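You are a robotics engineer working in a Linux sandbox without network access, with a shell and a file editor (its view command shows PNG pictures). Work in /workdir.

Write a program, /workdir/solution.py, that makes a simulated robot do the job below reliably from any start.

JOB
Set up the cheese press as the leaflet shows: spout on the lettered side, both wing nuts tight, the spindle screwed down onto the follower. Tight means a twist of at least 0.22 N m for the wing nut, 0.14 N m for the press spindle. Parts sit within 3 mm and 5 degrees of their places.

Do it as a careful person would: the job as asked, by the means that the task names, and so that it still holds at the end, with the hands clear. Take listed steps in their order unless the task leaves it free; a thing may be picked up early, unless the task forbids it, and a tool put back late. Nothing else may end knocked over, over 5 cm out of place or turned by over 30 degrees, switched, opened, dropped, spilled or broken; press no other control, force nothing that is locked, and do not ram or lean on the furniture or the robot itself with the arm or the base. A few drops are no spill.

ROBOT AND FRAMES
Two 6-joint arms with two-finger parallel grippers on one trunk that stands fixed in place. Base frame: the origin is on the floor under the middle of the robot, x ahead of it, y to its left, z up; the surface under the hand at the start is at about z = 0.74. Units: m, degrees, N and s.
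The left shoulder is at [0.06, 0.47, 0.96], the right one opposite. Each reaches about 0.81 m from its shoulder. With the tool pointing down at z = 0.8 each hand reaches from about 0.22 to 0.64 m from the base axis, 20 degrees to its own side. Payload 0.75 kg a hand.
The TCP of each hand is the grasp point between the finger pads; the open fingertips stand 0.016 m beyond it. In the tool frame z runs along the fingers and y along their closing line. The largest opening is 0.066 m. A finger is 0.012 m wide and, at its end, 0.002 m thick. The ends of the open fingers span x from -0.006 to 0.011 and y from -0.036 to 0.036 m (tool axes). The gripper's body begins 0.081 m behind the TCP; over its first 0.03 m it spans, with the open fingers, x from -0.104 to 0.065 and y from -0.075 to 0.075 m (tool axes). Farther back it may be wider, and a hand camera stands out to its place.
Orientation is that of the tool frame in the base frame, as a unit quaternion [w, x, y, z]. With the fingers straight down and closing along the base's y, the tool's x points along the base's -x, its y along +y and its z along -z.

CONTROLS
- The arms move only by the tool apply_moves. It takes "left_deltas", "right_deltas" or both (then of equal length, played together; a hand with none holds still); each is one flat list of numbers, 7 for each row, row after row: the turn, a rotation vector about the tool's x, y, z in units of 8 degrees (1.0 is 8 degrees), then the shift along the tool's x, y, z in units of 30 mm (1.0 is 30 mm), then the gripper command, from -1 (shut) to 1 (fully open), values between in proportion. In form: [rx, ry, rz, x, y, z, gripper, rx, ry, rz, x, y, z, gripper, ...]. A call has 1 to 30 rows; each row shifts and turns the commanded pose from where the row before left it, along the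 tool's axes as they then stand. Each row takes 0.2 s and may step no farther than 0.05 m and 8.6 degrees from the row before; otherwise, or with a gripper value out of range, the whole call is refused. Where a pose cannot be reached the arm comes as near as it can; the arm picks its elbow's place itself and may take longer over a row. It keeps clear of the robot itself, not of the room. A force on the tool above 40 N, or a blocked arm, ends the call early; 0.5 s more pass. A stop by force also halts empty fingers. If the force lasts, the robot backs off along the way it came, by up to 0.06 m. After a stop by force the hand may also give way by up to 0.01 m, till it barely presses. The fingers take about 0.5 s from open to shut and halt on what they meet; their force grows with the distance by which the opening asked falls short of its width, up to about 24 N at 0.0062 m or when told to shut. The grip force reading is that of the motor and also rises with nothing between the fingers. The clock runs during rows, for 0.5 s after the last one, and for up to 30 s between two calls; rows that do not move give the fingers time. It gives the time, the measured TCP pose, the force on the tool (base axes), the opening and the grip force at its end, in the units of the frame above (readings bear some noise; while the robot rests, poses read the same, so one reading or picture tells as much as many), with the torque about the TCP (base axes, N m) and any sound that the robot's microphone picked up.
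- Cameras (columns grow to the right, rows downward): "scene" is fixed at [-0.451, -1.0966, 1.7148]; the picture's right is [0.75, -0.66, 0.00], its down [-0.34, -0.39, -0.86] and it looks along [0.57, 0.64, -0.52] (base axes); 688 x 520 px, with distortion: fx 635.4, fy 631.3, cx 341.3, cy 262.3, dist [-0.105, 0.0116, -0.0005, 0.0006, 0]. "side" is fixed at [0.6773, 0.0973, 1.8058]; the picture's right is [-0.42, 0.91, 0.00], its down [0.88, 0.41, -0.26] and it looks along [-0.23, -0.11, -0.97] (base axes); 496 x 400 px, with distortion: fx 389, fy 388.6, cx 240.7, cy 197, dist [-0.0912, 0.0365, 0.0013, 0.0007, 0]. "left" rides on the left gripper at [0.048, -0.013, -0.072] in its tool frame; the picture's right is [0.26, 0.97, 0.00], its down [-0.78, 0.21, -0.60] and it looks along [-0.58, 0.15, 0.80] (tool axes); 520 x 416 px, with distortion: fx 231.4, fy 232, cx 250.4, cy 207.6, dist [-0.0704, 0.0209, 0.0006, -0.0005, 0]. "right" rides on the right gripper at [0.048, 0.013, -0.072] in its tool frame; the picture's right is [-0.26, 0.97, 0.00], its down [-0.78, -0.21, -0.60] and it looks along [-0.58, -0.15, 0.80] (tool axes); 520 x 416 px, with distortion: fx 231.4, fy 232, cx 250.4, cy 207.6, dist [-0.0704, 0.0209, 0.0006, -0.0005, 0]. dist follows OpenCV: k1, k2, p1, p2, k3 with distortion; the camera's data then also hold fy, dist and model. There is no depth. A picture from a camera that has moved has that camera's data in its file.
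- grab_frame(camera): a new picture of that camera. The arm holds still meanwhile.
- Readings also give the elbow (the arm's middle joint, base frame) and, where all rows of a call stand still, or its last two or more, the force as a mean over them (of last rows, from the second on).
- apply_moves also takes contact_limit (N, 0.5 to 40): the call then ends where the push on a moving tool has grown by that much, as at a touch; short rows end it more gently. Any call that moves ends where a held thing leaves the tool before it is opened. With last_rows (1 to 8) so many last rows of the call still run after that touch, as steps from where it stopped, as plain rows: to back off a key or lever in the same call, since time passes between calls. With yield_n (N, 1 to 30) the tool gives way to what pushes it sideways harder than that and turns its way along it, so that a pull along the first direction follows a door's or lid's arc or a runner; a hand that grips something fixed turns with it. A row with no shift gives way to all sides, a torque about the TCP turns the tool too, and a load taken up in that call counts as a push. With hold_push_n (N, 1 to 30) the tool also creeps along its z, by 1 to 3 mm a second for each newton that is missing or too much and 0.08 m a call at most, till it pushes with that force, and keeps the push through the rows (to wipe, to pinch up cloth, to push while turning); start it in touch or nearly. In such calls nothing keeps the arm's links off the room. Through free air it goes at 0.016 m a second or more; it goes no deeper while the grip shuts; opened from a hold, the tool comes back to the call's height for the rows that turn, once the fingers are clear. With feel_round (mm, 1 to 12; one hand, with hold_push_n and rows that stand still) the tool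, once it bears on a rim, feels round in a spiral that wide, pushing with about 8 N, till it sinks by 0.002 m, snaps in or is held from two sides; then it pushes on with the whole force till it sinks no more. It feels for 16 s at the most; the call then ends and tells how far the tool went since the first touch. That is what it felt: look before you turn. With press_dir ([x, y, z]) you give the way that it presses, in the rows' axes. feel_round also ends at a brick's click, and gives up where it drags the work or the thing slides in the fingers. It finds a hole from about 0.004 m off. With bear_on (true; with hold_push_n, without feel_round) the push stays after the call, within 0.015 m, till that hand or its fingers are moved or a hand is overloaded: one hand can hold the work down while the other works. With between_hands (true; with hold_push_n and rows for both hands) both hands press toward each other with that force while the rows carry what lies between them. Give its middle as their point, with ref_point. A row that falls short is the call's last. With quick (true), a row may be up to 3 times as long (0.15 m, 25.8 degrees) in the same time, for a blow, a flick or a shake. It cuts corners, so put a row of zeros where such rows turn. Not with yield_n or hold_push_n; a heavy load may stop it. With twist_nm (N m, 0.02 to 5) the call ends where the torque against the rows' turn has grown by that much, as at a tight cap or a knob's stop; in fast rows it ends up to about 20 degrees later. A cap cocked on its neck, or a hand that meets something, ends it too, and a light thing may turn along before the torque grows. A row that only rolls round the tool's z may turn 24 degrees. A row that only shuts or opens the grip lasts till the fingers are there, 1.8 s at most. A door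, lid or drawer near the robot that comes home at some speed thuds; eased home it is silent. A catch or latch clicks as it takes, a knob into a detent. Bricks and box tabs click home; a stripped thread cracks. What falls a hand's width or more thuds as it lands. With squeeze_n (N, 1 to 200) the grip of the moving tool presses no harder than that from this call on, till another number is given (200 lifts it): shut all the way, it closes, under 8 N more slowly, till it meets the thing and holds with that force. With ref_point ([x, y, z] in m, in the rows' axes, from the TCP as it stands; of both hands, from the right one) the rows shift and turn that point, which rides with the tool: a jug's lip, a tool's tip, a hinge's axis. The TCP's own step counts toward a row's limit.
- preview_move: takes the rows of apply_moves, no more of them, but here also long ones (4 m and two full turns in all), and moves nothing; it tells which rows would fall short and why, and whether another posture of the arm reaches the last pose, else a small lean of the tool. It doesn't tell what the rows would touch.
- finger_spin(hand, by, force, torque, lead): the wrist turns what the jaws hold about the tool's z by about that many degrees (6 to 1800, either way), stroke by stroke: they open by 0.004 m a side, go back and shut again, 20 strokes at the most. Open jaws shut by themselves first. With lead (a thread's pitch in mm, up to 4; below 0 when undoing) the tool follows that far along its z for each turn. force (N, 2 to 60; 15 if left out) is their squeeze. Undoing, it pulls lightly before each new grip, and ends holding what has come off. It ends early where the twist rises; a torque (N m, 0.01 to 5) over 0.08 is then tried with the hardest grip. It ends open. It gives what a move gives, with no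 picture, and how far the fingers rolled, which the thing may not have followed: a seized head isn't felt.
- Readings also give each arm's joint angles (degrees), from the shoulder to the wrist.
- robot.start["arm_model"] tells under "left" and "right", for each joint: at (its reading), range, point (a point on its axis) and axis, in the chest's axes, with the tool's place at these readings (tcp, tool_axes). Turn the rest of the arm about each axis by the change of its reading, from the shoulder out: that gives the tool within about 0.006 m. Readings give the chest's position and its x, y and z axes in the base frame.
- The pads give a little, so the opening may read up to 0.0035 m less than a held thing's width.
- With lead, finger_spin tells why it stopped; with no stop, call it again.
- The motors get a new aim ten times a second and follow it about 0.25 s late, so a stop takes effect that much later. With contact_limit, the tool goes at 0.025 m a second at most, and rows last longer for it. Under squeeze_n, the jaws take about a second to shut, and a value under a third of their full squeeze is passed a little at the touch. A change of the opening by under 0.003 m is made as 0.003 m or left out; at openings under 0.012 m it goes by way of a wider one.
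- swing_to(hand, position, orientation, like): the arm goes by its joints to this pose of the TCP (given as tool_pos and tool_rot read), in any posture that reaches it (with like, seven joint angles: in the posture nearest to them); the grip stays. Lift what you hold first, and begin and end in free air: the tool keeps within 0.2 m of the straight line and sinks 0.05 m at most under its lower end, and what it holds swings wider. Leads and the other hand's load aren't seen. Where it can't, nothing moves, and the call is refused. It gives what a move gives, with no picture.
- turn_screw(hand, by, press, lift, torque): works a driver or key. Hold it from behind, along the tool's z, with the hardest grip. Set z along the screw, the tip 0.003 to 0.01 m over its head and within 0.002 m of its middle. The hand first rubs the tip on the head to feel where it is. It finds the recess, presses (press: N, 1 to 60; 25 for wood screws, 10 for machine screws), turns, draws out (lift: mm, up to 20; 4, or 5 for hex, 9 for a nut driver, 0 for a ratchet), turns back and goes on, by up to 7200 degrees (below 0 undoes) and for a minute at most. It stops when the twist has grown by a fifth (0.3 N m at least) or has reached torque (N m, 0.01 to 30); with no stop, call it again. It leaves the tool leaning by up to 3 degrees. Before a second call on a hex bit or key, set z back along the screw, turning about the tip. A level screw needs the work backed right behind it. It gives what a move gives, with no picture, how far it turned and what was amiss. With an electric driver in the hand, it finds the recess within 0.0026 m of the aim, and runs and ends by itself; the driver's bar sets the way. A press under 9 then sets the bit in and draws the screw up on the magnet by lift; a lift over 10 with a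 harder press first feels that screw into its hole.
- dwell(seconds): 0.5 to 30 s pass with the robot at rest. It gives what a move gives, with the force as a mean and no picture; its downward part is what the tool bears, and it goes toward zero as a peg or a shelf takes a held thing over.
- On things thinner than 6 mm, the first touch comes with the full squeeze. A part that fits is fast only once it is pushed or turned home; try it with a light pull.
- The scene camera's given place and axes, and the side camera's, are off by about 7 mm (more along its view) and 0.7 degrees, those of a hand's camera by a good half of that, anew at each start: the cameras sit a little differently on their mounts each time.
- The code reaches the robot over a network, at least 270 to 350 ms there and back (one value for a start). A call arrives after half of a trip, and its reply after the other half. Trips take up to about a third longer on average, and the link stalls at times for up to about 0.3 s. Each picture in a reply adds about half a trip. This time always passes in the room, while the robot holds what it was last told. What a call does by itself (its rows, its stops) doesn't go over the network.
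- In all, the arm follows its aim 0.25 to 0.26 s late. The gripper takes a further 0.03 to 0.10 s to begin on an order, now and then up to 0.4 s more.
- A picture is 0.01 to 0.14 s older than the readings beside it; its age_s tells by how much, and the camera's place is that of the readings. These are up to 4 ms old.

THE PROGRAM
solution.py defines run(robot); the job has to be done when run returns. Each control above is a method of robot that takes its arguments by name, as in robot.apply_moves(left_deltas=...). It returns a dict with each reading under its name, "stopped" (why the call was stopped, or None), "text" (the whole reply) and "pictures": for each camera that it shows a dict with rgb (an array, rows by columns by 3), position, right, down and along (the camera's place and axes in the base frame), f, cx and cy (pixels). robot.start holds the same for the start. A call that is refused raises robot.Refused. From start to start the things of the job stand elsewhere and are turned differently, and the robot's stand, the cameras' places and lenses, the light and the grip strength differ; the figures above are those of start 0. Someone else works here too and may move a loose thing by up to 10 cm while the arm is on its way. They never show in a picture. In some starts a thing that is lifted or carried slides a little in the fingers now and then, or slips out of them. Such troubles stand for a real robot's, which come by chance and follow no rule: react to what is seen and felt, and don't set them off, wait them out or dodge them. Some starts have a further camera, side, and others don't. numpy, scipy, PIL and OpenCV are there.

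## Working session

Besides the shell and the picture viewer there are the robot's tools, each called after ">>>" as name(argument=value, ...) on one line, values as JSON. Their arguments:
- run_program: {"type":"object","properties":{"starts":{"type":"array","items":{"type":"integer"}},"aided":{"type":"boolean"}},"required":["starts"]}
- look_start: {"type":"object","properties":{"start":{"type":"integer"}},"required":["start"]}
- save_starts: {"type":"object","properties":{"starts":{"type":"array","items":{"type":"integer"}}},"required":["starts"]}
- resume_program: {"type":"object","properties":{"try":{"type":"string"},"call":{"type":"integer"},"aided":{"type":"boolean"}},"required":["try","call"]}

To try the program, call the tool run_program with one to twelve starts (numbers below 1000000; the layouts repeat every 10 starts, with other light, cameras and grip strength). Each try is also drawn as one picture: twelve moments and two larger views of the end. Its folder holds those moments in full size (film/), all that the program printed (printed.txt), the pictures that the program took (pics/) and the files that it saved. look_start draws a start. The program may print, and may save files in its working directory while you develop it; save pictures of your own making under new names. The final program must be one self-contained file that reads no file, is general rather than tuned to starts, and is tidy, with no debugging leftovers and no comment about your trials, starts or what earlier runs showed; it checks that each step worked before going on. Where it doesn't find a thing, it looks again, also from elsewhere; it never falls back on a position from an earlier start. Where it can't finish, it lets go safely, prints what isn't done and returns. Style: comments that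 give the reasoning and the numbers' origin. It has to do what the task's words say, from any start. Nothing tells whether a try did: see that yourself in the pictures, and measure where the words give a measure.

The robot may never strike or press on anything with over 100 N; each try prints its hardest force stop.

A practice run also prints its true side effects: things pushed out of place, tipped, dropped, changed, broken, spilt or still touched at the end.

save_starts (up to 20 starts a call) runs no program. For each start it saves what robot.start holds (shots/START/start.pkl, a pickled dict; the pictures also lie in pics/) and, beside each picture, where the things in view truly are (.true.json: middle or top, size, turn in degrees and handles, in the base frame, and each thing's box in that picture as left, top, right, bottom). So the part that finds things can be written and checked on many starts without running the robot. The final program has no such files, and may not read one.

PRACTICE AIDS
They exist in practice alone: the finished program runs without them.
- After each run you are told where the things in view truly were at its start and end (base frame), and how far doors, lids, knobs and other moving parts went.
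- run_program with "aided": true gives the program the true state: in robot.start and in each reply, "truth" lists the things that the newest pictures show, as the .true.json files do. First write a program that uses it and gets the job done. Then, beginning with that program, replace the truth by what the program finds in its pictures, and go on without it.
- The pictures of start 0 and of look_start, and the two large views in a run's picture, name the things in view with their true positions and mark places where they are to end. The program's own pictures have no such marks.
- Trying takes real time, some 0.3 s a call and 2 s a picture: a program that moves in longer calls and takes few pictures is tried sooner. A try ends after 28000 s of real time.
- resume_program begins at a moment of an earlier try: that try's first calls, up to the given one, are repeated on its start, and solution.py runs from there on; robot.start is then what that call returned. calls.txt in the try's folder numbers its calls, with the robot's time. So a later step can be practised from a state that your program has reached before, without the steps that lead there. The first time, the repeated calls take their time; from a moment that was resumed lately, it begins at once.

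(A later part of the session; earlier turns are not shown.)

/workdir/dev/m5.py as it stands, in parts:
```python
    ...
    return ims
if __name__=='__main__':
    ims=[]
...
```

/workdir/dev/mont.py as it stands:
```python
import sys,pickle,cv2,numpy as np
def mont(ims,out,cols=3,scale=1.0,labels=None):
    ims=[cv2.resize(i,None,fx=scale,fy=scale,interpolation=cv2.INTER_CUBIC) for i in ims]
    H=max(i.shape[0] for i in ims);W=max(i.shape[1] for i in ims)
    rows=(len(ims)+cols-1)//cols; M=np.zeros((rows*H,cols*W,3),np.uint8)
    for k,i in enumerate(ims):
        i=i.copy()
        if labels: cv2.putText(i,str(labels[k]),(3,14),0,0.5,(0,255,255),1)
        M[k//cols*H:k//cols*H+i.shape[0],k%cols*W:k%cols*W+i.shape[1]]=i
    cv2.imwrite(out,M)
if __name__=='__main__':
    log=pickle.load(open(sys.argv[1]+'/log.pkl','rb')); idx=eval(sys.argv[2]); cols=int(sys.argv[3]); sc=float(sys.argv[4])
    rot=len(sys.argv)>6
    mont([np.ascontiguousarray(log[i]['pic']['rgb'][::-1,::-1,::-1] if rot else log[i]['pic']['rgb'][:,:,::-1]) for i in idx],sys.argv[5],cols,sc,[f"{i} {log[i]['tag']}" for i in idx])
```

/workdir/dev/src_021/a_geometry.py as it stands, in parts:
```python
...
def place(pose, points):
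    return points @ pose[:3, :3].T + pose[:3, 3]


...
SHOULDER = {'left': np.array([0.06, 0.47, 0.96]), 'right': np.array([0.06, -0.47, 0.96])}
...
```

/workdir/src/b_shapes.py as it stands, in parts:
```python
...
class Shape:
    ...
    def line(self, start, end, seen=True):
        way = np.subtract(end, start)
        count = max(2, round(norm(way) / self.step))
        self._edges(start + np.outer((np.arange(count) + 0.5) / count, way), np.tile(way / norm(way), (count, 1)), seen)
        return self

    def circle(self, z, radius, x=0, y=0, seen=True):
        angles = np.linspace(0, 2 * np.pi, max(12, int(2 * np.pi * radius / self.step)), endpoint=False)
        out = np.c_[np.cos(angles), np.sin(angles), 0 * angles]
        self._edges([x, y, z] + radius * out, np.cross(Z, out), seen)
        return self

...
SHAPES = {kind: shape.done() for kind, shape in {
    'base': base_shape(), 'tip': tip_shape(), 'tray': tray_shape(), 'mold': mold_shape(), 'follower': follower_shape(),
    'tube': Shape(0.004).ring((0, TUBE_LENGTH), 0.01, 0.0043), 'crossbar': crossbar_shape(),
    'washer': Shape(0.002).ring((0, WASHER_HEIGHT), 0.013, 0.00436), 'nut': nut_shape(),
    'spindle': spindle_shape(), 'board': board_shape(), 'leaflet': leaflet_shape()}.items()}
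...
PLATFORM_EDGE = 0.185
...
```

```bash
cd /workdir; for k in 43 44 48 49; do echo == $k; grep -E "TROUBLE|CHECKPOINT|STOPPED|plan|TAKE|down|found " runs/022_start$k/dev.txt | cut -c1-200; done; cat dev/seg.sh; cat dev/oc.py
```

```text
== 43
[30] CHECKPOINT found call 30
[41] CHECKPOINT survey call 41
[41] plan [(1, array([ 0.497, -0.024])), (1, array([0.341, 0.029])), (0, array([ 0.349, -0.051]))]
[43] TAKE crossbar right lean 0 [ 47.5535  26.9008 116.5324   3.6543  35.4896 -76.2747]
[58] down [ 0.1  1.2 -1.4] [ 0.3 -0.2  0.1] [-1.2 -0.7  3.3] TRUE [0.481, -0.555] z0-20 yaw0 tilt0
[63] found 0 [ 0.4788 -0.5591  0.7397] TRUE [0.481, -0.555] z0-20 yaw0 tilt0
[83] plan [(1, array([0.339, 0.026])), (0, array([ 0.349, -0.054]))]
[101] plan [(1, array([ 0.501, -0.039])), (0, array([ 0.39 , -0.028])), (0, array([ 0.352, -0.042]))]
[118] plan [(0, array([ 0.425, -0.007])), (0, array([ 0.352, -0.04 ]))]
[144] plan [(0, array([0.446, 0.001])), (0, array([ 0.347, -0.048]))]
[163] plan [(1, array([ 0.49 , -0.018])), (0, array([ 0.354, -0.018])), (1, array([ 0.352, -0.041]))]
[184] plan [(1, array([ 0.502, -0.024])), (0, array([ 0.361, -0.024])), (1, array([ 0.349, -0.042]))]
[202] plan [(0, array([ 0.358, -0.024])), (1, array([ 0.355, -0.047]))]
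[218] plan [(1, array([ 0.41, -0.03])), (0, array([ 0.354, -0.05 ]))]
[243] plan [(0, array([ 0.349, -0.047]))]
[268] plan []
[268] CHECKPOINT nearleft call 268
[270] TAKE tray left lean 0 [-41.4751  40.6896  87.8317  -2.8673  53.0071 108.1875]
[327] CHECKPOINT tray call 327
[328] TAKE mold left lean 16 [ -14.3469   21.4636  111.3928   17.7167   52.8906 -110.248 ]
[369] CHECKPOINT mold call 369
[371] TAKE follower left lean 32 [ -8.2483  58.6274  54.5402 -10.5904  36.5947  14.3643]
[413] CHECKPOINT filled call 413
[413] CHECKPOINT near call 413
[415] TAKE tube right lean 2 [ 16.184   49.0479  62.5871   5.1269  65.6745 -44.7585]
[539] CHECKPOINT tube1 call 539
[540] TAKE tube right lean 4 [23.0985 52.955  55.0547  3.9162 66.7796 -4.7236]
[611] CHECKPOINT tubes call 611
[612] TAKE crossbar right lean 0 [-12.9294  34.0938 101.5586   3.6283  43.0667 -13.1363]
[624] STOPPED apply_moves stopped in row 4 (right hand): the held thing left the tool; the commanded pose is now the measured one
[624] TROUBLE the crossbar slipped out of the fingers
[686] TROUBLE the crossbar is nowhere to be seen
[746] TROUBLE the crossbar is nowhere to be seen
[804] TROUBLE the crossbar is nowhere to be seen
[864] TROUBLE the crossbar is nowhere to be seen
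== 44
[30] CHECKPOINT found call 30
[36] CHECKPOINT survey call 36
[38] TAKE crossbar right lean 17 [ 67.1376  59.8756  51.267  -14.4567  75.6207 -48.5823]
[55] down [ 0.4 -0.9 -1.4] [-0.1 -0.2 -0.5] [ 2.1 -0.5 -2.3] TRUE [0.432, -0.564] z0-21 yaw-1 tilt0
[60] found 0 [ 0.4409 -0.5616  0.7399] TRUE [0.432, -0.564] z0-20 yaw-1 tilt0
[60] plan [(1, array([ 0.52 , -0.007])), (1, array([ 0.351, -0.015])), (0, array([ 0.349, -0.038]))]
[79] plan [(1, array([ 0.351, -0.014])), (0, array([ 0.349, -0.037]))]
[100] plan [(1, array([ 0.354, -0.006])), (0, array([ 0.352, -0.048]))]
[126] plan [(0, array([ 0.352, -0.051]))]
[144] plan []
[144] CHECKPOINT nearleft call 144
[145] TAKE tray left lean 16 [-27.2087  41.7607  88.089  -17.5311  43.3846  76.6817]
[193] CHECKPOINT tray call 193
[195] TAKE mold left lean 16 [-12.8888  23.7193 108.3383 -18.1795  49.1951 107.5705]
[253] CHECKPOINT mold call 253
[254] TAKE follower left lean 32 [-13.5761  52.2354  68.447   34.9844  35.9721 -60.0567]
[298] CHECKPOINT filled call 298
[298] CHECKPOINT near call 298
[300] TAKE tube right lean 2 [ 17.0628  52.4575  55.9679   4.8854  72.2539 -47.9162]
[390] CHECKPOINT tube1 call 390
[391] TAKE tube right lean 4 [23.9246 57.4053 46.3294  3.138  74.3147  1.4851]
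[484] CHECKPOINT tubes call 484
[485] TAKE crossbar right lean 0 [-15.1059  30.2842 109.6014   2.7326  42.356  -10.1326]
[542] CHECKPOINT bar call 542
[544] TAKE washer right lean 0 [21.9266 36.6023 92.2193  2.7475 53.4817 26.6693]
[576] CHECKPOINT washer1 call 576
[577] TAKE washer right lean 0 [29.4524 41.3354 82.8499  2.84   57.9468 33.1464]
[741] STOPPED apply_moves stopped in row 11 (right hand): the held thing left the tool; the commanded pose is now the measured one
[741] TROUBLE the washer slipped out of the fingers
[750] TROUBLE no grasp for the washer
[750] TROUBLE no grasp for the washer
[750] TROUBLE no grasp for the washer
[750] TROUBLE no grasp for the washer
== 48
[30] CHECKPOINT found call 30
[39] CHECKPOINT survey call 39
[39] plan [(0, array([0.442, 0.002])), (0, array([ 0.365, -0.136])), (1, array([ 0.299, -0.09 ]))]
[41] TAKE crossbar right lean 8 [ 51.0857  37.2533  96.046    5.9733  40.2365 141.4018]
[43] TROUBLE the crossbar is not where it was
[47] plan [(0, array([0.442, 0.002])), (0, array([ 0.364, -0.136])), (1, array([ 0.299, -0.09 ]))]
[47] TAKE crossbar right lean 0 [ 47.1046  34.9149 100.3468  -1.5549  44.2068 -37.325 ]
[65] down [ 0.9 -0.7 -0.1] [ 0.2 -0.1 -0.4] [-3.7  1.3  1.3] TRUE [0.483, -0.6] z0-20 yaw0 tilt0
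[70] found 0 [ 0.4803 -0.6005  0.7399] TRUE [0.483, -0.6] z0-20 yaw0 tilt0
[88] plan [(1, array([0.464, 0.017])), (0, array([ 0.358, -0.139])), (1, array([ 0.293, -0.087]))]
[109] plan [(0, array([ 0.355, -0.14 ])), (1, array([ 0.291, -0.087]))]
[135] plan [(1, array([ 0.307, -0.104]))]
[154] plan [(1, array([ 0.295, -0.102]))]
[173] plan []
[173] CHECKPOINT nearleft call 173
[173] TROUBLE no grasp for the tray
[173] TROUBLE no grasp for the tray
[173] TROUBLE no grasp for the tray
[173] TROUBLE no grasp for the tray
[173] TROUBLE no grasp for the tray
== 49
[30] CHECKPOINT found call 30
[41] CHECKPOINT survey call 41
[41] TAKE crossbar left lean 0 [-62.3833  60.2777  48.6714   0.4363  70.3179   9.342 ]
[59] down [ 0.4 -0.7  0.6] [0.2 0.1 0.4] [-4.   6.1 -0.8] TRUE [0.284, 0.02] z0-22 yaw-90 tilt0
[64] found 0 [0.281  0.0202 0.74  ] TRUE [0.283, 0.019] z0-20 yaw-90 tilt0
[64] TROUBLE no grasp for the crossbar
[64] TAKE crossbar left lean 0 [-64.1517  45.6144  78.3392   0.4527  55.4826  24.3653]
[79] down [ 0.5 -2.3  0.2] [-0.8 -0.3 -0.1] [ 4.6 -9.   1.4] TRUE [0.304, -0.021] z0-20 yaw-90 tilt1
[84] found 0 [ 0.3016 -0.0209  0.74  ] TRUE [0.304, -0.021] z0-20 yaw-90 tilt0
[84] TROUBLE no grasp for the crossbar
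[84] TAKE crossbar left lean 0 [-64.0573  54.3328  60.6103   0.3699  64.4034  24.8508]
[98] down [-1.  3. -0.] [0.4 0.3 0.3] [ 0.7 -1.7 -3.6] TRUE [0.282, 0.024] z0-20 yaw-90 tilt0
[103] found 0 [0.2805 0.0239 0.74  ] TRUE [0.283, 0.024] z0-20 yaw-90 tilt0
[103] TROUBLE no grasp for the crossbar
[103] TAKE crossbar left lean 0 [-63.9446  44.9475  79.6976   0.3155  54.7243  24.7337]
[119] down [-0.  -0.4  0.3] [-0.4 -0.1 -0. ] [-3.   6.9 -0.6] TRUE [0.304, -0.019] z0-20 yaw-90 tilt0
[124] found 0 [ 0.3012 -0.019   0.74  ] TRUE [0.304, -0.019] z0-20 yaw-90 tilt0
[124] TROUBLE no grasp for the crossbar
[124] TAKE crossbar left lean 0 [-63.9839  53.881   61.5331   0.4214  63.8925  24.8317]
[139] down [-1.1  1.1  0.4] [0.5 0.3 0.2] [-1.3  2.4 -2.2] TRUE [0.283, 0.022] z0-20 yaw-90 tilt0
[144] found 0 [0.2799 0.0223 0.74  ] TRUE [0.283, 0.022] z0-20 yaw-90 tilt0
[144] TROUBLE no grasp for the crossbar
#!/bin/sh
# seg.sh run a b [grep -v pattern]
awk -F'[][]' -v a=$2 -v b=$3 '$2+0>=a && $2+0<=b' /workdir/runs/$1*/dev.txt | grep -v "${4:-look \|  press}" | sed 's/  */ /g; s/\[ /[/g; s/ \]/]/g; s/STOPPED apply_moves stopped//; s/; the commanded.*//' | cut -c1-${5:-170}
# oc.py run a b cols scale [kind size]: overlays of the looks between two calls, cropped round a kind of thing
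from devlib import *
run=os.path.basename(glob.glob(f'/workdir/runs/{sys.argv[1]}*')[0]);S=snaps(run)
calls=eval(sys.argv[2]);cols=int(sys.argv[3]);sc=float(sys.argv[4]);kind=sys.argv[5] if len(sys.argv)>5 else None;size=int(sys.argv[6]) if len(sys.argv)>6 else 60
L=pickle.load(open(f'/workdir/runs/{run}/log.pkl','rb'));out=[]
for s in S:
    if s['call'] in calls:
        v=snap_view(s);raw=cv2.imread(s['file'])
        if kind:
            c=[t for t in s['things'] if t[0]==kind];h=[t for t in c if t[2] in('left','right')]
            t=(h or [min(c,key=lambda t:norm(t[1][:3,3]-s['hand'][:3,3]))])[0];uv=v.project(place(t[1],SHAPES[kind].middle)).round().astype(int)
            x0,y0=np.clip(uv-size,0,v.size-2*size)
        else: x0=y0=0
        im=raw[y0:y0+2*size,x0:x0+2*size] if kind else raw;im=cv2.resize(im,None,fx=sc,fy=sc,interpolation=cv2.INTER_CUBIC)
        B=[(SHAPES[n],P) for n,P,_ in s['things'] if n!='tip']
        for n,P,_ in s['things']:
            if n=='leaflet': continue
            for p in v.outline(SHAPES[n],P,[b for b in B if b[1] is not P and not(n=='tip' and b[0] is SHAPES['base'])])[1]:
                q=((p-[x0,y0]+.5)*sc-.5).round().astype(int);cv2.circle(im,tuple(map(int,q)),1 if sc>1.5 else 0,(0,0,255) if n==kind else (255,255,0) if n=='tip' else (0,255,0),-1)
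        cv2.putText(im,f"{s['call']} {s['side'][0]}",(3,14),0,.5,(0,255,255),1);out.append(im)
mont(out,'/workdir/v/o.png',cols,1)
```

```bash
cd /workdir; ls runs/022_start49 | head -30; ls runs/022_start49/film | head -20; ls shots/9 shots/9/pics; cat dev/devlib.py
```

```text
calls.txt
dev.txt
film
film.png
found.state
log.pkl
o
pics
printed.txt
snaps.pkl
solution.py
survey.state
00_0s.png
01_21s.png
02_34s.png
03_54s.png
04_111s.png
05_138s.png
06_162s.png
07_199s.png
08_238s.png
09_282s.png
10_319s.png
11_362s.png
shots/9:
pics
start.pkl

shots/9/pics:
000_left.json
000_left.png
000_left.true.json
000_right.json
000_right.png
000_right.true.json
000_scene.json
000_scene.png
000_scene.true.json
000_side.json
000_side.png
000_side.true.json
import sys,pickle,time,glob,json,os
sys.path.insert(0,'/workdir/dev')
for _f in sorted(glob.glob('/workdir/src/*.py')): exec(compile(open(_f).read(),_f,'exec'))
exec(open('/workdir/dev/draw.py').read())
from mont import mont
np.set_printoptions(precision=4, suppress=True, linewidth=200)
def load_pic(png):
    d=json.load(open(png[:-4]+'.json')); d['rgb']=np.ascontiguousarray(cv2.imread(png)[:,:,::-1]); return d
def run_pics(run): return [f for f in sorted(glob.glob(f'/workdir/runs/{run}/pics/*.png'),key=lambda f:int(os.path.basename(f).split('_')[0])) if not os.path.basename(f).startswith('000')]
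def rpose(r,h):
    M=shift(r[h+'_tool_pos']);M[:3,:3]=Rotation.from_quat(np.roll(r[h+'_tool_rot'],-1)).as_matrix();return M
def after_rows(M,d):
    out=[]
    for row in np.reshape(d,(-1,7)):
        M=M@nudged(np.eye(4),np.r_[row[3:6]*.03,np.radians(row[:3]*8)]);out.append(M)
    return out
class FakeRobot: pass
def run_truth(run):
    L=pickle.load(open(f'/workdir/runs/{run}/log.pkl','rb'));T={}
    for n,k,r in L:
        for t in r.get('truth') or []: T.setdefault((t['name'],tuple(np.round(t['centre'],2))),t)
    return list(T.values())
def snaps(run):
    run=os.path.basename(glob.glob(f'/workdir/runs/{run}*')[0]);S=pickle.load(open(f'/workdir/runs/{run}/snaps.pkl','rb'))
    F=run_pics(run);F=F[len(F)-sum(n=='grab_frame' for n,_,_ in pickle.load(open(f'/workdir/runs/{run}/log.pkl','rb'))):]
    for k,s in enumerate(S): s['file']=F[s.get('grab',k+1)-1]
    return S
def snap_view(s):
    v=View(load_pic(s['file']),Thing('cam',None,None,s['camera']));v.cover(fingers_shape(round(s['gap'],3)),s['hand']);return v
def fit_shape(make,par,free,data,prior=spread(2,2),rounds=(4,3,3,2,2,1.5,1.5),psig=.002):
    """data: list of [view,pose,blockers]; refines the poses in place and returns the parameters"""
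    par=dict(par)
    for reach in rounds:
        sh=make(**par).done();alt=[make(**{**par,k:par[k]+1e-6}).done() for k in free];n=len(free);H=np.eye(n)/psig**2;g=np.zeros(n);keep=[];Q=[]
        for d in data:
            v,M,bl=d[:3];eye=place(inv(M),v.eye);L=sh.rounded(*sh.outline(eye),eye);P,uv,nr=v.outline(sh,M,bl)
            if len(P)<10: continue
            idx=cKDTree(place(M,L)).query(P)[1];A=[]
            for a in alt:
                La=a.rounded(*a.outline(eye),eye);A.append(((v.project(place(M,La[idx]))-uv)*nr).sum(1)*1e6 if len(La)==len(L) else np.zeros(len(P)))
            A=np.array(A).T.reshape(len(P),n);B=np.einsum('ni,nij->nj',nr,v.flow(P,M[:3,3]));o,c=v.nearest_edges(uv,nr,reach)
            w=np.clip(c/.1,0,1)*(c>.03)/(1+(o/(.3*reach))**2)**2;Hb=np.linalg.inv(B.T@(B*w[:,None])+np.diag(1/prior**2));C=B.T@(A*w[:,None]);gb=B.T@(w*o)
            H+=A.T@(A*w[:,None])-C.T@Hb@C;g+=A.T@(w*o)-C.T@Hb@gb;keep.append((d,Hb,C,gb));Q.append(np.mean((abs(o)<1)&(c>.03)))
        st=np.linalg.solve(H,g) if n else np.zeros(0)
        for k,x in zip(free,st): par[k]+=x
        for d,Hb,C,gb in keep: d[1]=nudged(d[1],Hb@(gb-C@st))
    print({k:round(float(par[k]),5) for k in free},'sd',np.sqrt(np.diag(np.linalg.inv(H))).round(5),'Q',np.round(Q,2));return par
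def show(data,sh,out,cols=3,s=3,size=(600,460)):
    ims=[]
    for d in data:
        v,M,bl=d[:3];im=cv2.resize(np.clip(v.image[:,:,::-1]*1.3,0,255).astype(np.uint8),None,fx=s,fy=s,interpolation=cv2.INTER_CUBIC);P,uv,nr=v.outline(sh,M,bl)
        if not len(P): continue
        o,c=v.nearest_edges(uv,nr,2)
        for p,ok in zip(uv,(abs(o)<1)&(c>.03)): cv2.circle(im,tuple(((p+.5)*s*16-8).round().astype(int)),20,(0,255,0) if ok else (0,0,255),-1,cv2.LINE_AA,4)
        ims.append(cv2.getRectSubPix(im,size,tuple(np.clip(np.median(uv,0)*s,np.array(size)/2,np.array(im.shape[1::-1])-np.array(size)/2))))
    mont(ims,out,cols)
def gather(kind,runs,make,every=1,minq=.5,minp=40,test=lambda s,t:True):
    data=[]
    for run in runs:
        for s in snaps(run)[::every]:
            for i,t in enumerate(s['things']):
                if t[0]==kind and s['fits'].get(i,0)>minq and test(s,t):
                    v=snap_view(s);bl=[(SHAPES[o[0]],o[1]) for o in s['things'] if o is not t]
                    f=v.fit(make().done(),t[1],np.diag(spread(1,1)**2),bl);v.maps={}
                    if f.points>minp and f.quality>minq: data.append([v,nudged(t[1],f.twist),bl])
    return data
def defaults(make): return dict(zip(make.__code__.co_varnames,make.__defaults__))
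def say(*a): print(*a)
def err(a,b):
    t=twist_between(a,b);return f'{(t[:3]*1000).round(1)} {np.degrees(t[3:]).round(1)}'
```

View /workdir/runs/022_start47/film.png

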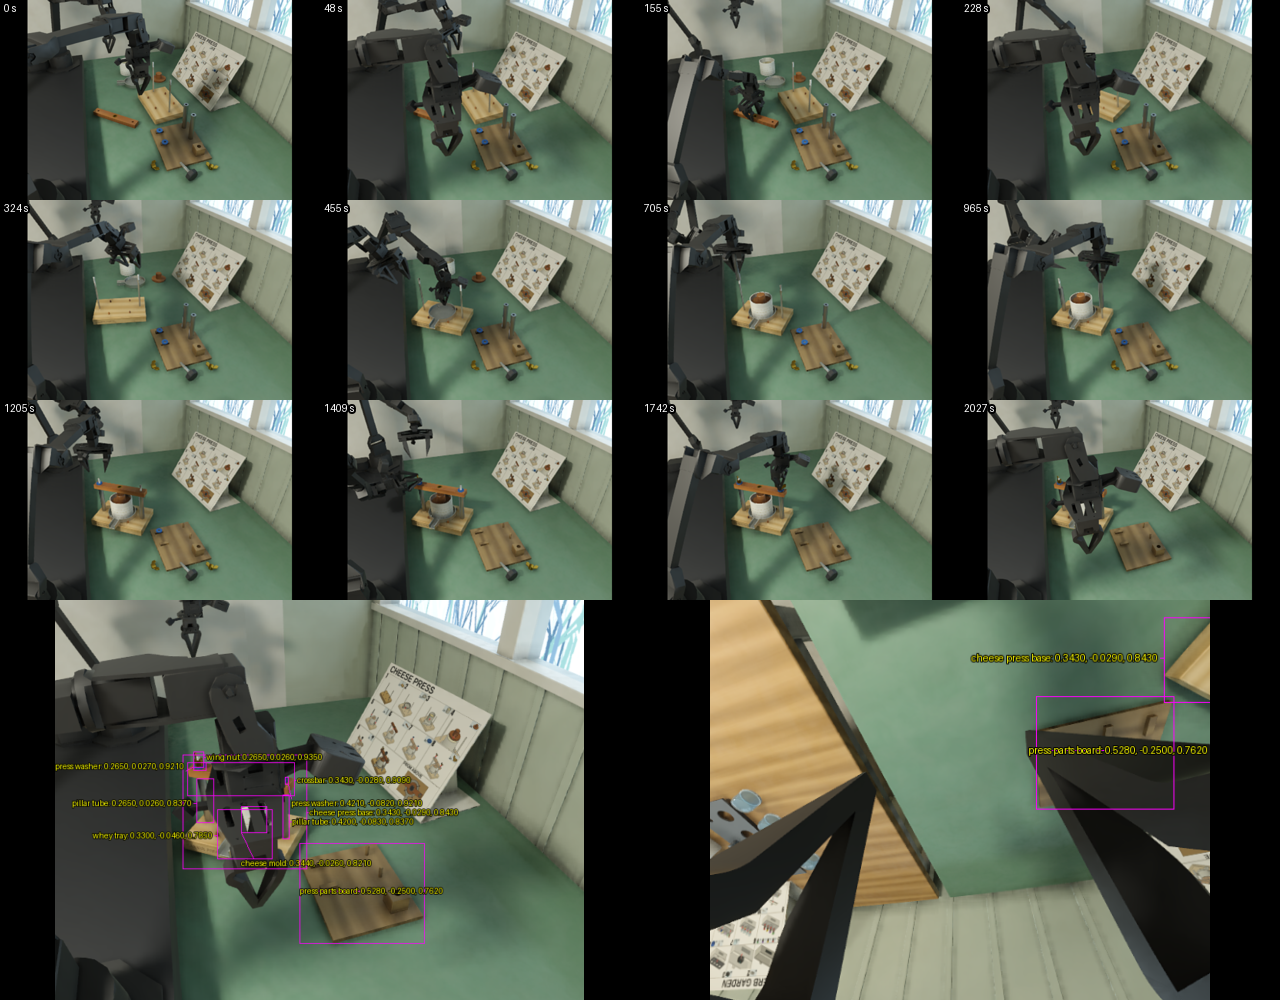

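```bash
cd /workdir; cat > dev/top.py <<'E'
# top.py RUN:STATE ... : plan views of saved states
from devlib import *
class Dev(Job): pass
def load(path,robot=None):
    class Un(pickle.Unpickler):
        def persistent_load(s,p): return robot if p[0]=='robot' else SHAPES[p[1]] if p[0]=='shape' else None if p[0]=='none' else globals()[p[1]]
    return Un(open(path,'rb')).load()
def plan_view(things,tag='',extra=()):
    s=450;im=np.full((int(.8*s),int(1.4*s),3),255,np.uint8)
    px=lambda p:np.c_[(0.7-p[:,1])*s,(0.92-p[:,0])*s].round().astype(np.int32)
    for side in SHOULDER:
        for r in (.552,.59,.69): cv2.circle(im,tuple(map(int,px(SHOULDER[side][None])[0])),int(r*s),(220,220,220))
    cv2.line(im,*[tuple(map(int,q)) for q in px(np.array([[PLATFORM_EDGE,-.6],[PLATFORM_EDGE,.6]]))],(0,0,0))
    for name,pose,col in [(t.name,t.pose,(0,0,0)) for t in things]+list(extra):
        sk=place(pose,SHAPES[name].skin)[:,:2];cv2.polylines(im,[px(sk[ConvexHull(sk).vertices])],True,col)
        cv2.putText(im,name[:3],tuple(map(int,px(sk.mean(0)[None])[0]-[10,-3])),0,.35,(200,0,0))
        if name=='base': cv2.circle(im,tuple(map(int,px(place(pose,np.array([[0,-.08,0]])))[0])),3,(0,0,255),-1)
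    cv2.putText(im,tag,(4,14),0,.5,(0,0,200));return im
if __name__=='__main__':
    mont([plan_view(load(glob.glob(f'/workdir/runs/{a.split(":")[0]}*/{a.split(":")[1]}.state')[0]).things,a) for a in sys.argv[1:]],'/workdir/v/top.png',3,1)
E
cd dev; python3 top.py 022_start4{0,1,2,3,4,5,6,7,8,9}:survey 022_start48:nearleft 022_start45:near
```

```text
(no output)
```

View /workdir/v/top.png

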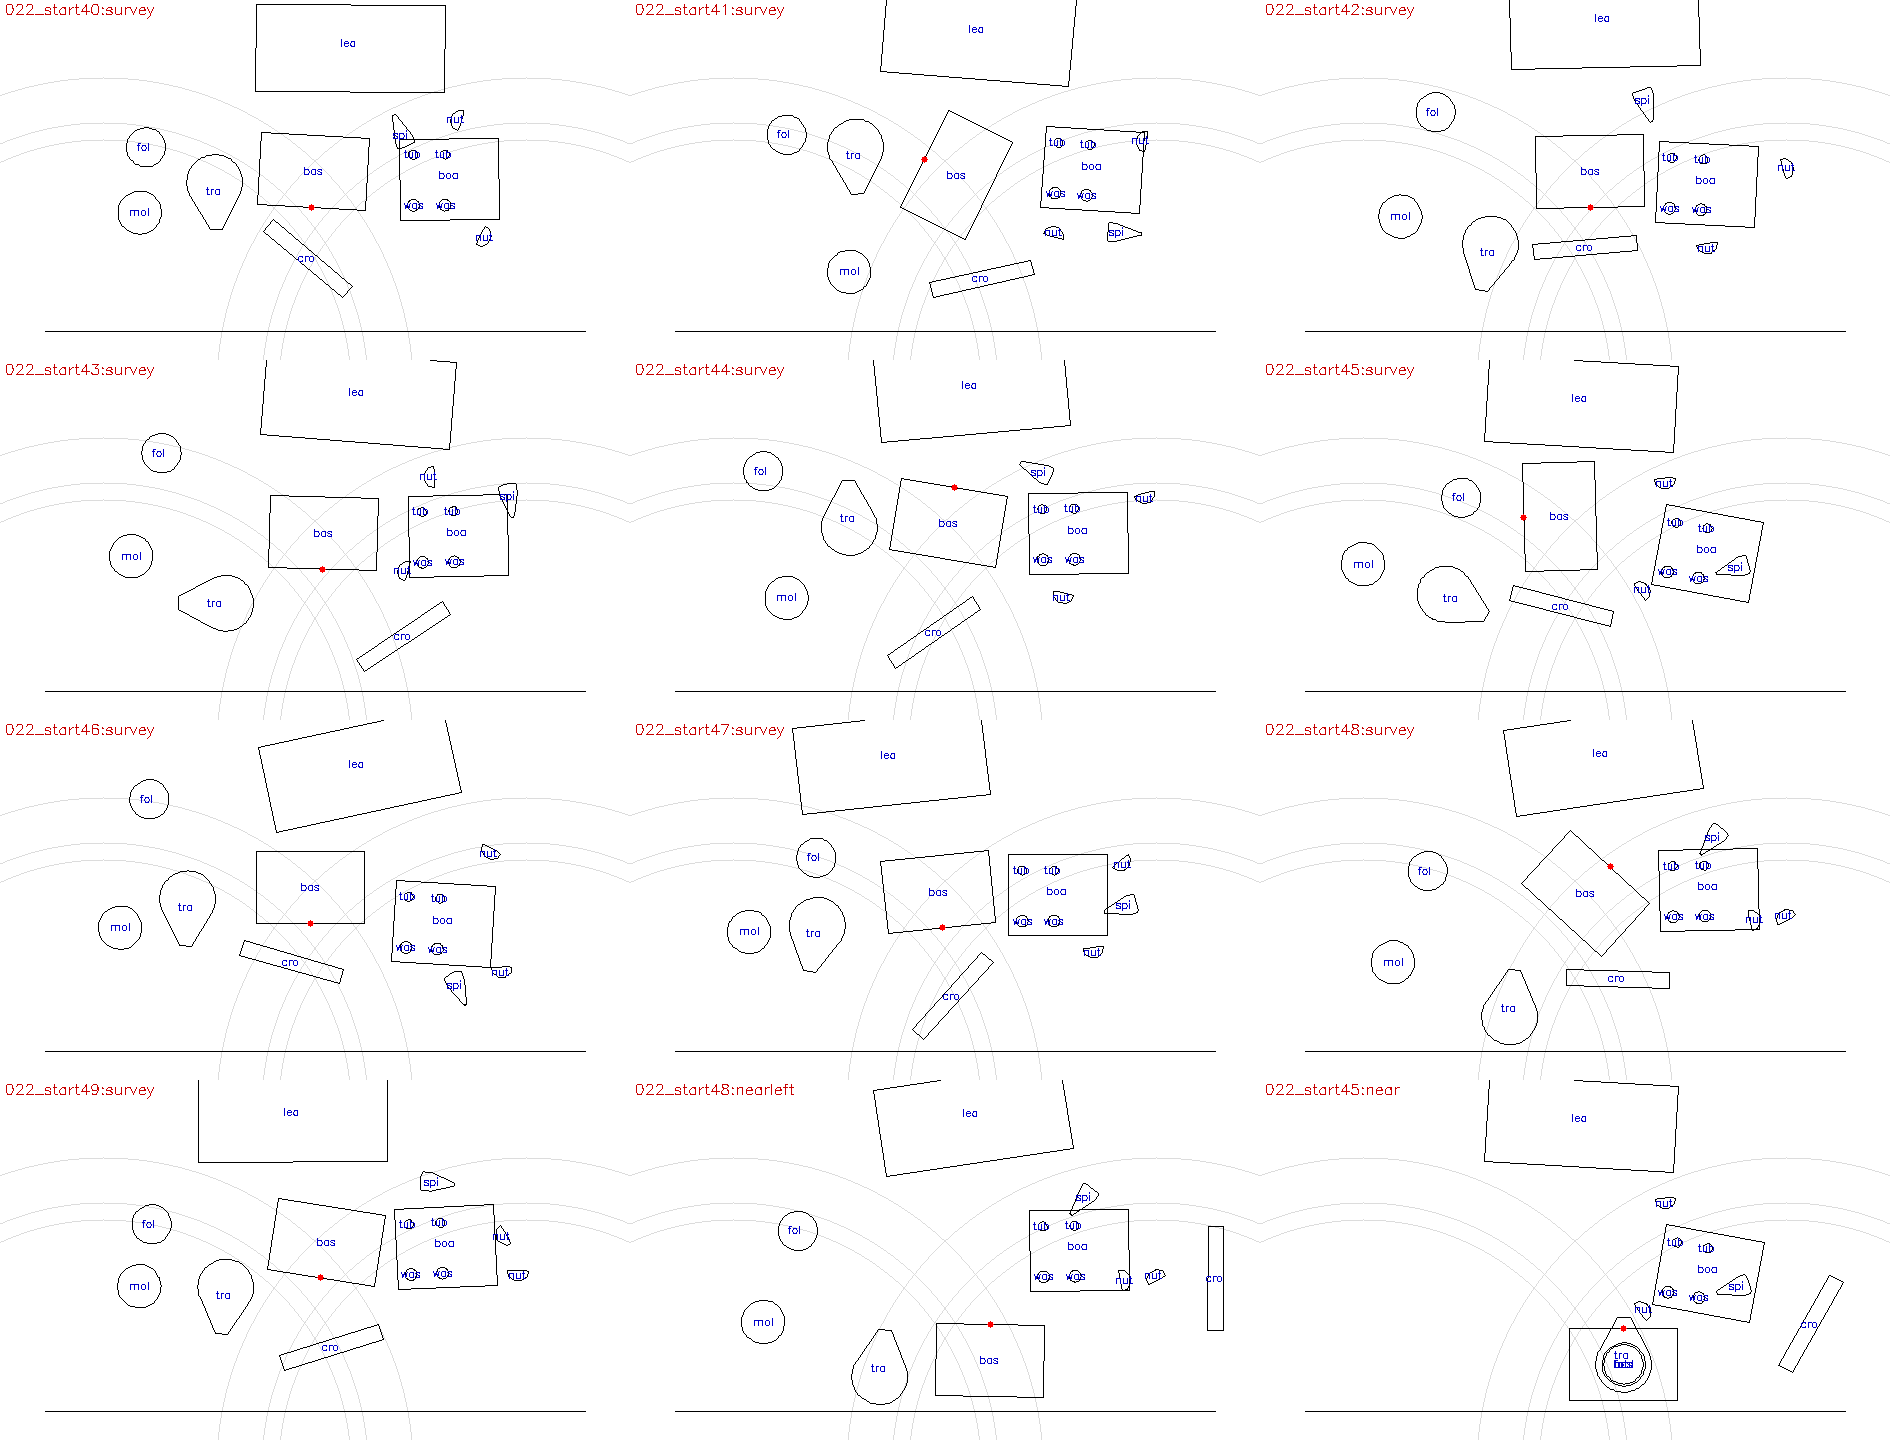

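```bash
cd /workdir; cat dev/ev.py; for r in runs/02[12]_start*; do grep -H -E "slipped|not where" $r/dev.txt | cut -c6-120; done; sh dev/seg.sh 022_start45 1013 1400 "look \|  press\|  at \|peck" 150 | head -120
```

```text
# ev.py RUNglob: slips, sounds, stops
import pickle,glob,sys,numpy as np,re
for f in sorted(glob.glob(f'/workdir/runs/{sys.argv[1]}*/log.pkl')):
    L=pickle.load(open(f,'rb'));txt=open(f.replace('log.pkl','dev.txt')).read().split('\n')
    takes=[(int(l[1:l.index(']')]),l.split()[2]) for l in txt if '] TAKE' in l]
    for i,(n,k,r) in enumerate(L):
        if 'left the tool' in (r.get('stopped') or ''):
            c,nm=([t for t in takes if t[0]<=i] or [(0,'?')])[-1];side='left' if 'left_deltas' in k else 'right'
            g=[j for j in range(c,i) if L[j][0]=='apply_moves' and L[j][1].get(side+'_deltas',[0])[-1]==-1]
            g=g[0] if g else i
            def tr(j): return [(t['centre'],t['tilt']) for t in L[j][2].get('truth') or [] if nm in t['name'] and np.hypot(*(np.array(t['centre'][:2])-r[side+'_tool_pos'][:2]))<.3]
            print(f.split('/')[-2][4:],i+1,nm,'dt',round(r['t']-L[g][2]['t'],1),'gap',L[g][2][side+'_finger_gap'],'ff',L[g][2][side+'_finger_force'],'grip z',L[g][2][side+'_tool_pos'][2],'->',r[side+'_tool_pos'],r['stopped'][:18],'/',len(k[side+'_deltas'])//7,'then',tr(min(i+3,len(L)-1)))
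021_start30/dev.txt:[687] TROUBLE the tube is not where it was
021_start30/dev.txt:    raise Trouble(f'the {thing.name} is not where it was')
021_start30/dev.txt:<run_path>.Trouble: the tube is not where it was
021_start31/dev.txt:[329] TROUBLE the tube slipped out of the fingers
021_start32/dev.txt:[737] TROUBLE the nut slipped out of the fingers
021_start32/dev.txt:[756] TROUBLE the nut slipped out of the fingers
021_start32/dev.txt:    raise Trouble(f'the {self.held.name} slipped out of the fingers')
021_start32/dev.txt:<run_path>.Trouble: the nut slipped out of the fingers
021_start33/dev.txt:[650] TROUBLE the nut slipped out of the fingers
021_start34/dev.txt:[144] TROUBLE the tray slipped out of the fingers
021_start34/dev.txt:    raise Trouble(f'the {self.held.name} slipped out of the fingers')
021_start34/dev.txt:<run_path>.Trouble: the tray slipped out of the fingers
021_start35/dev.txt:[118] TROUBLE the tray slipped out of the fingers
021_start36/dev.txt:[249] TROUBLE the follower is not where it was
021_start36/dev.txt:    raise Trouble(f'the {thing.name} is not where it was')
021_start36/dev.txt:<run_path>.Trouble: the follower is not where it was
021_start38/dev.txt:[691] TROUBLE the nut slipped out of the fingers
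021_start38/dev.txt:[925] TROUBLE the spindle is not where it was
021_start38/dev.txt:[931] TROUBLE the spindle is not where it was
021_start38/dev.txt:    raise Trouble(f'the {thing.name} is not where it was')
021_start38/dev.txt:<run_path>.Trouble: the spindle is not where it was
022_start43/dev.txt:[624] TROUBLE the crossbar slipped out of the fingers
022_start44/dev.txt:[741] TROUBLE the washer slipped out of the fingers
022_start45/dev.txt:[287] TROUBLE the follower is not where it was
022_start45/dev.txt:[1045] TROUBLE the nut slipped out of the fingers
022_start46/dev.txt:[204] TROUBLE the mold is not where it was
022_start48/dev.txt:[43] TROUBLE the crossbar is not where it was
[1013] located 0.8181818181818182 [-0.8 -0.1 2.2] [-0.2 -0.7 119.5] TRUE [0.285, -0.204] z183-206 yaw-151 tilt0
[1013] t 1940.0
[1013] CHECKPOINT nut1 call 1013
[1015] TAKE nut right lean 30 [28.9807 58.8561 58.3679 -22.3377 37.0091 -143.1702]
[1027] took 0.0445 [-3.2 -0.5 -1.9] [-4.4 -6.8 -2.1]
[1032] down [2.5 -0.8 2.] [0.1 -0.8 0.1] [5.6 0. -0.7] TRUE [0.421, -0.524] z-3-22 yaw-56 tilt88
[1037] found 89 [0.4328 -0.5169 0.7528] TRUE [0.422, -0.525] z0-17 yaw-56 tilt90
[1037] TAKE nut right lean 5 [-9.7075 24.8406 120.4853 3.2083 31.8284 -48.0797]
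[1045]  in row 6 (right hand): the held thing left the tool
[1045] TROUBLE the nut slipped out of the fingers
[1053] TAKE nut right lean 15 [-2.8346 33.3753 104.9375 -13.6706 55.2339 -24.9635]
[1063] took 0.0427 [0. -0. -2.1] [-0. 0.6 -1.5]
[1098] pressed [-0. 0.2 -13.2] [1.8 -0.5 -0.1]
[1106] located 0.8809523809523809 [0.1 -0.1 9.9] [0.3 0.5 119.] TRUE [0.289, -0.014] z191-214 yaw-151 tilt0
[1116] stroke 69.7 [0.4 0.8 0.] [-0.12 0.09 0.04] 0.0162 [-1.2 1. 203.2 TRUE [0.289, -0.014] z191-214 yaw176 tilt0
[1117] stroke 69.8 [6. 10.7 1.4] [-0.25 0.05 0.] 0.0163 [0.1 0.6 200.9 TRUE [0.287, -0.014] z190-213 yaw-3 tilt0
[1118] stroke 69.3 [2.6 5.2 0.1] [-0.28 0.08 0.05] 0.0162 [-2. 1. 202.] [TRUE [0.287, -0.014] z190-213 yaw177 tilt0
[1119] stroke 69.5 [1.3 2.5 0.5] [-0.04 0.05 0.06] 0.0162 [-2.1 1. 201.2 TRUE [0.287, -0.014] z189-212 yaw-2 tilt0
[1120]  in row 11 (right hand): the force on the tool passed its limit at 40 N (the readings are from after the stop)
[1120] stroke -110.1 [-0.6 -1.5 0.1] [-0.13 0.1 -0.02] 0.0235 [-3.8 1. 202.5 TRUE [0.287, -0.014] z189-212 yaw-3 tilt0
[1120] TROUBLE the fingers closed to 23.5 mm on the nut
[1126] located 0.8699186991869918 [0.3 -0.4 8.5] [0.3 1.1 87.4] TRUE [0.287, -0.014] z189-212 yaw-3 tilt0
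[1136] stroke 69.6 [-0.9 -3.3 -0.7] [0.16 -0.1 0.08] 0.0163 [0.3 0.8 202. TRUE [0.287, -0.014] z189-212 yaw-4 tilt0
[1137] stroke 69.6 [0.4 0.1 -0.9] [-0.21 0.15 0.04] 0.0162 [-1.7 0.8 200.7 TRUE [0.286, -0.014] z188-211 yaw177 tilt0
[1138] stroke 69.3 [3.2 9.7 4.2] [-0.24 0.15 0.04] 0.0162 [-1.5 0.7 200.5 TRUE [0.286, -0.014] z188-211 yaw-2 tilt0
[1139] stroke 69.4 [-0.4 0.8 -0.4] [-0.23 0.06 0.07] 0.0162 [-1.4 0.7 200.5 TRUE [0.286, -0.014] z187-210 yaw178 tilt0
[1140] stroke 69.2 [-1.9 -4.8 -0.5] [0.12 -0.03 0.1] 0.0162 [-1.5 0.7 200.5 TRUE [0.286, -0.014] z186-209 yaw-2 tilt0
[1141] stroke 69.5 [1.5 2.3 -1.] [-0.12 0.1 0.06] 0.0247 [-1.9 0.2 200.7 TRUE [0.286, -0.014] z186-209 yaw-141 tilt0
[1141] TROUBLE the fingers closed to 24.7 mm on the nut
[1147] located 0.8508771929824561 [-0. 0.4 5.4] [0.9 -0.4 129.1] TRUE [0.286, -0.014] z186-209 yaw-141 tilt0
[1155] stroke 69.3 [-2.5 -6. 0.5] [0.05 -0.13 0.07] 0.0163 [-1.7 0.4 201.7 TRUE [0.286, -0.014] z186-209 yaw177 tilt0
[1156] stroke 69.7 [-2.2 -5.5 -0.3] [-0.21 0.15 -0.01] 0.0162 [-3.2 0.7 201.5 TRUE [0.286, -0.014] z185-208 yaw-3 tilt0
[1157] stroke 69.4 [0.9 0.8 2.2] [-0.12 0.27 0.05] 0.0162 [-2.3 0.8 201.6 TRUE [0.286, -0.014] z185-208 yaw178 tilt0
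[1158] stroke 69.3 [-4.2 -9.4 0.] [0.12 -0.09 0.05] 0.0162 [-2.5 0.8 201. TRUE [0.286, -0.014] z184-207 yaw-2 tilt0
[1159]  in row 25 (right hand): the torque grew by the amount asked
[1159] stroke 31.0 [-1.4 -1. 0.6] [0.11 -0.02 -0.2] 0.0163 [-2.6 0.9 201.2 TRUE [0.286, -0.014] z183-206 yaw-147 tilt0
[1160] step 32.4 [0.7 1.8 1.3] [-0.06 0.18 0.16] 0.0162
[1161] step 35.6 [2.5 2.7 3.] [-0.14 0.09 0.25] 0.0163
[1162] step 39.4 [3. 3.3 4.2] [0.17 0.03 0.3] 0.0163
[1163] step 43.5 [2.7 5.5 5.6] [-0.03 -0.01 0.24] 0.0166
[1164] step 47.7 [0.2 -0.2 3.5] [0.08 -0.11 0.25] 0.0167
[1165] step 52.7 [-3.8 -7.1 0.2] [0.16 -0.01 0.02] 0.0166
[1166] step 56.6 [-2.9 -5.6 1.] [0.22 -0.05 0.12] 0.0164
[1167] step 59.3 [-3.4 -5.8 0.7] [0.22 0.08 0.29] 0.0163
[1168] step 62.4 [2.1 3.4 4.6] [-0.22 0.26 0.44] 0.0163
[1173] located 0.8909090909090909 [-0.4 0.4 4.] [0.1 -0.2 120.2] TRUE [0.286, -0.014] z183-206 yaw-150 tilt0
[1173] TROUBLE the nut is stuck 4 mm too high
[1175] located 0.8547008547008547 [0.1 -0.4 2.7] [0.3 0.6 119.] TRUE [0.286, -0.014] z183-206 yaw-150 tilt0
[1185]  in row 7 (right hand): the torque grew by the amount asked
[1185] stroke 50.1 [-0.5 0.2 -0.5] [-0.12 0.03 -0.13] 0.0238 [-1.9 0.1 198.8 TRUE [0.286, -0.014] z183-206 yaw-150 tilt0
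[1185] TROUBLE the fingers closed to 23.8 mm on the nut
[1185] Traceback (most recent call last):
[1191] end 3333 s real 427 cpu
```

```bash
cd /workdir; python3 dev/ev.py 02 | cut -c1-250; sh dev/seg.sh 022_start44 577 750 "look \|  press\|  at " 150 | head -70
```

```text
start31 329 tube dt 2.6 gap 0.0193 ff 22.9 grip z 0.865 -> [0.6002, -0.3204, 0.9068] stopped in row 7 ( / 7 then [([0.601, -0.25, 0.812], 0), ([0.596, -0.32, 0.812], 0)]
start32 737 nut dt 2.2 gap 0.0137 ff 27.9 grip z 0.7591 -> [0.4182, -0.5683, 0.7985] stopped in row 6 ( / 7 then [([0.432, -0.565, 0.751], 0), ([0.544, -0.472, 0.749], 90)]
start32 756 nut dt 6.2 gap 0.0164 ff 27.9 grip z 0.7606 -> [0.4412, -0.4887, 0.8357] stopped in row 9 ( / 30 then [([0.472, -0.482, 0.748], 126), ([0.544, -0.472, 0.749], 90)]
start33 650 nut dt 10.3 gap 0.0143 ff 33.0 grip z 0.7597 -> [0.4399, -0.5496, 0.7803] stopped in row 4 ( / 11 then [([0.442, -0.561, 0.749], 90)]
start33 887 nut dt 191.5 gap 0.0161 ff 32.8 grip z 0.7607 -> [0.3107, -0.0391, 0.9526] stopped in row 19  / 19 then [([0.314, -0.029, 0.935], 0), ([0.26, -0.211, 0.935], 0)]
start34 144 tray dt 11.2 gap 0.0016 ff 33.1 grip z 0.7609 -> [0.3112, -0.0842, 1.0113] stopped in row 26  / 30 then [([0.346, -0.116, 0.773], 163)]
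start35 118 tray dt 2.2 gap 0.002 ff 25.3 grip z 0.7609 -> [0.398, 0.2284, 0.8006] stopped in row 5 ( / 7 then [([0.387, 0.268, 0.75], 0)]
start38 691 nut dt 15.9 gap 0.0441 ff 26.2 grip z 0.7597 -> [0.4585, -0.5512, 0.7527] stopped in row 11  / 11 then [([0.467, -0.531, 0.751], 0), ([0.48, -0.399, 0.759], 90)]
start43 624 crossbar dt 5.2 gap 0.0334 ff 27.0 grip z 0.7602 -> [0.5088, -0.514, 0.8293] stopped in row 4 ( / 30 then [([0.483, -0.583, 0.757], 90)]
start44 741 washer dt 234.0 gap 0.0248 ff 33.3 grip z 0.7783 -> [0.2823, -0.0017, 0.9653] stopped in row 11  / 11 then [([0.313, 0.056, 0.777], 180), ([0.418, -0.113, 0.922], 0)]
start45 1045 nut dt 2.2 gap 0.0445 ff 28.1 grip z 0.7588 -> [0.4185, -0.526, 0.8019] stopped in row 6 ( / 7 then [([0.424, -0.528, 0.751], 0)]
[577] TAKE washer right lean 0 [29.4524 41.3354 82.8499 2.84 57.9468 33.1464]
[588] took 0.0248 [0.4 -0. 0.3] [-0. -0.7 0.]
[599] peck [-1.7 1.2 -1.5] [-0.2 0.3 0.3]
[602] peck [0.5 -0.4 1.] [-0. 0. -0.2]
[606] pressed [1.5 1.3 0.2] [1.1 -0.4 0.3]
[610] peck [-0.4 0.1 -4.3] [-0.7 0.2 -0.]
[613] peck [4.7 -0.7 3.8] [-0.3 -0. 0.1]
[616] peck [-2.3 1.1 2.] [-0.1 0. 0.3]
[619] peck [3.2 -0.3 -1.7] [-0.3 0.3 0.]
[622] peck [-0.8 0.5 3.2] [-0.1 -0.1 0.2]
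[625] peck [2.8 1.4 -1.8] [0.1 -0.1 0.3]
[628] peck [4.8 -1.8 0.9] [-0.2 -0.1 -0.4]
[631] peck [-5.2 1.2 1.5] [0.4 0. 0.3]
[635] pressed [2.4 0.2 3.1] [0.7 -0.6 0.3]
[639] peck [0.8 1.5 -1.8] [0.1 0.1 0.]
[642] peck [4. 0.9 -1.7] [-0.2 0.3 0.2]
[645] peck [-1.7 2.3 5.] [0.1 0.1 0.2]
[648] peck [-1. -3. -1.9] [-0.3 0.3 0.3]
[651] peck [2.1 3.7 -1.9] [-0.1 0.3 0.1]
[654] peck [3.4 0.3 0.1] [-0.1 0.2 -0.4]
[657] peck [-4. 3.5 3.6] [0.3 -0.2 0.4]
[660] peck [4.3 0.3 -1.9] [-0. 0.1 -0.1]
[664] pressed [4.3 0.2 0.3] [1.2 -0.6 -0.1]
[668] peck [-4.3 1.7 -0.9] [-0.1 0.1 0.1]
[671] peck [1.3 -1. -0.9] [-0.2 0.1 0.1]
[674] peck [-3.3 1.7 -1.6] [-0.3 0.2 0.3]
[677] peck [0.1 -0.5 0.] [0. 0.3 0.]
[680] peck [-0.4 2.1 -1.7] [-0.2 -0.1 0.]
[683] peck [-2.1 0.9 3.1] [-0. 0.2 0.1]
[686] peck [0.4 -0.5 1.1] [-0. 0.3 -0.]
[689] peck [-1.7 2.6 -1.8] [-0.3 0.3 -0.1]
[693] pressed [-2. 1.8 0.4] [1.1 -0.6 0.6]
[697] peck [-1.9 -1.8 -1.7] [-0.5 0.4 0.3]
[700] peck [0.3 -0.1 4.6] [0.1 0. 0.1]
[703] peck [-0. -1.4 5.1] [0.5 0.1 -0.1]
[706] peck [-0.7 -0.6 -8.8] [-0.4 -0.1 0.2]
[709] peck [-3.1 -1.6 1.2] [-0.3 0.4 0.1]
[712] peck [-0.3 0.2 -3.3] [-0.5 0.5 0.1]
[715] peck [1.1 -0.8 7.4] [0.2 -0.2 -0.]
[718] peck [-6.3 -1. -1.8] [0.5 -0. 0.4]
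[722] pressed [-0.7 -1. -0.4] [0.4 -0.4 0.2]
[726] peck [1.8 -0.2 -1.7] [-0.1 0.2 0.1]
[729] peck [2.5 -1.4 1.8] [0.1 0.3 -0.3]
[732] peck [-0.3 -1. 2.2] [0.3 -0.5 0.2]
[736] pressed [-0.3 -0.8 0.2] [0.6 -0.3 0.2]
[740] peck [0.6 0.1 -3.8] [0.2 0.3 -0.]
[741]  in row 11 (right hand): the held thing left the tool
[741] TROUBLE the washer slipped out of the fingers
[750] TROUBLE no grasp for the washer
[750] TROUBLE no grasp for the washer
[750] TROUBLE no grasp for the washer
[750] TROUBLE no grasp for the washer
[750] Traceback (most recent call last):
```

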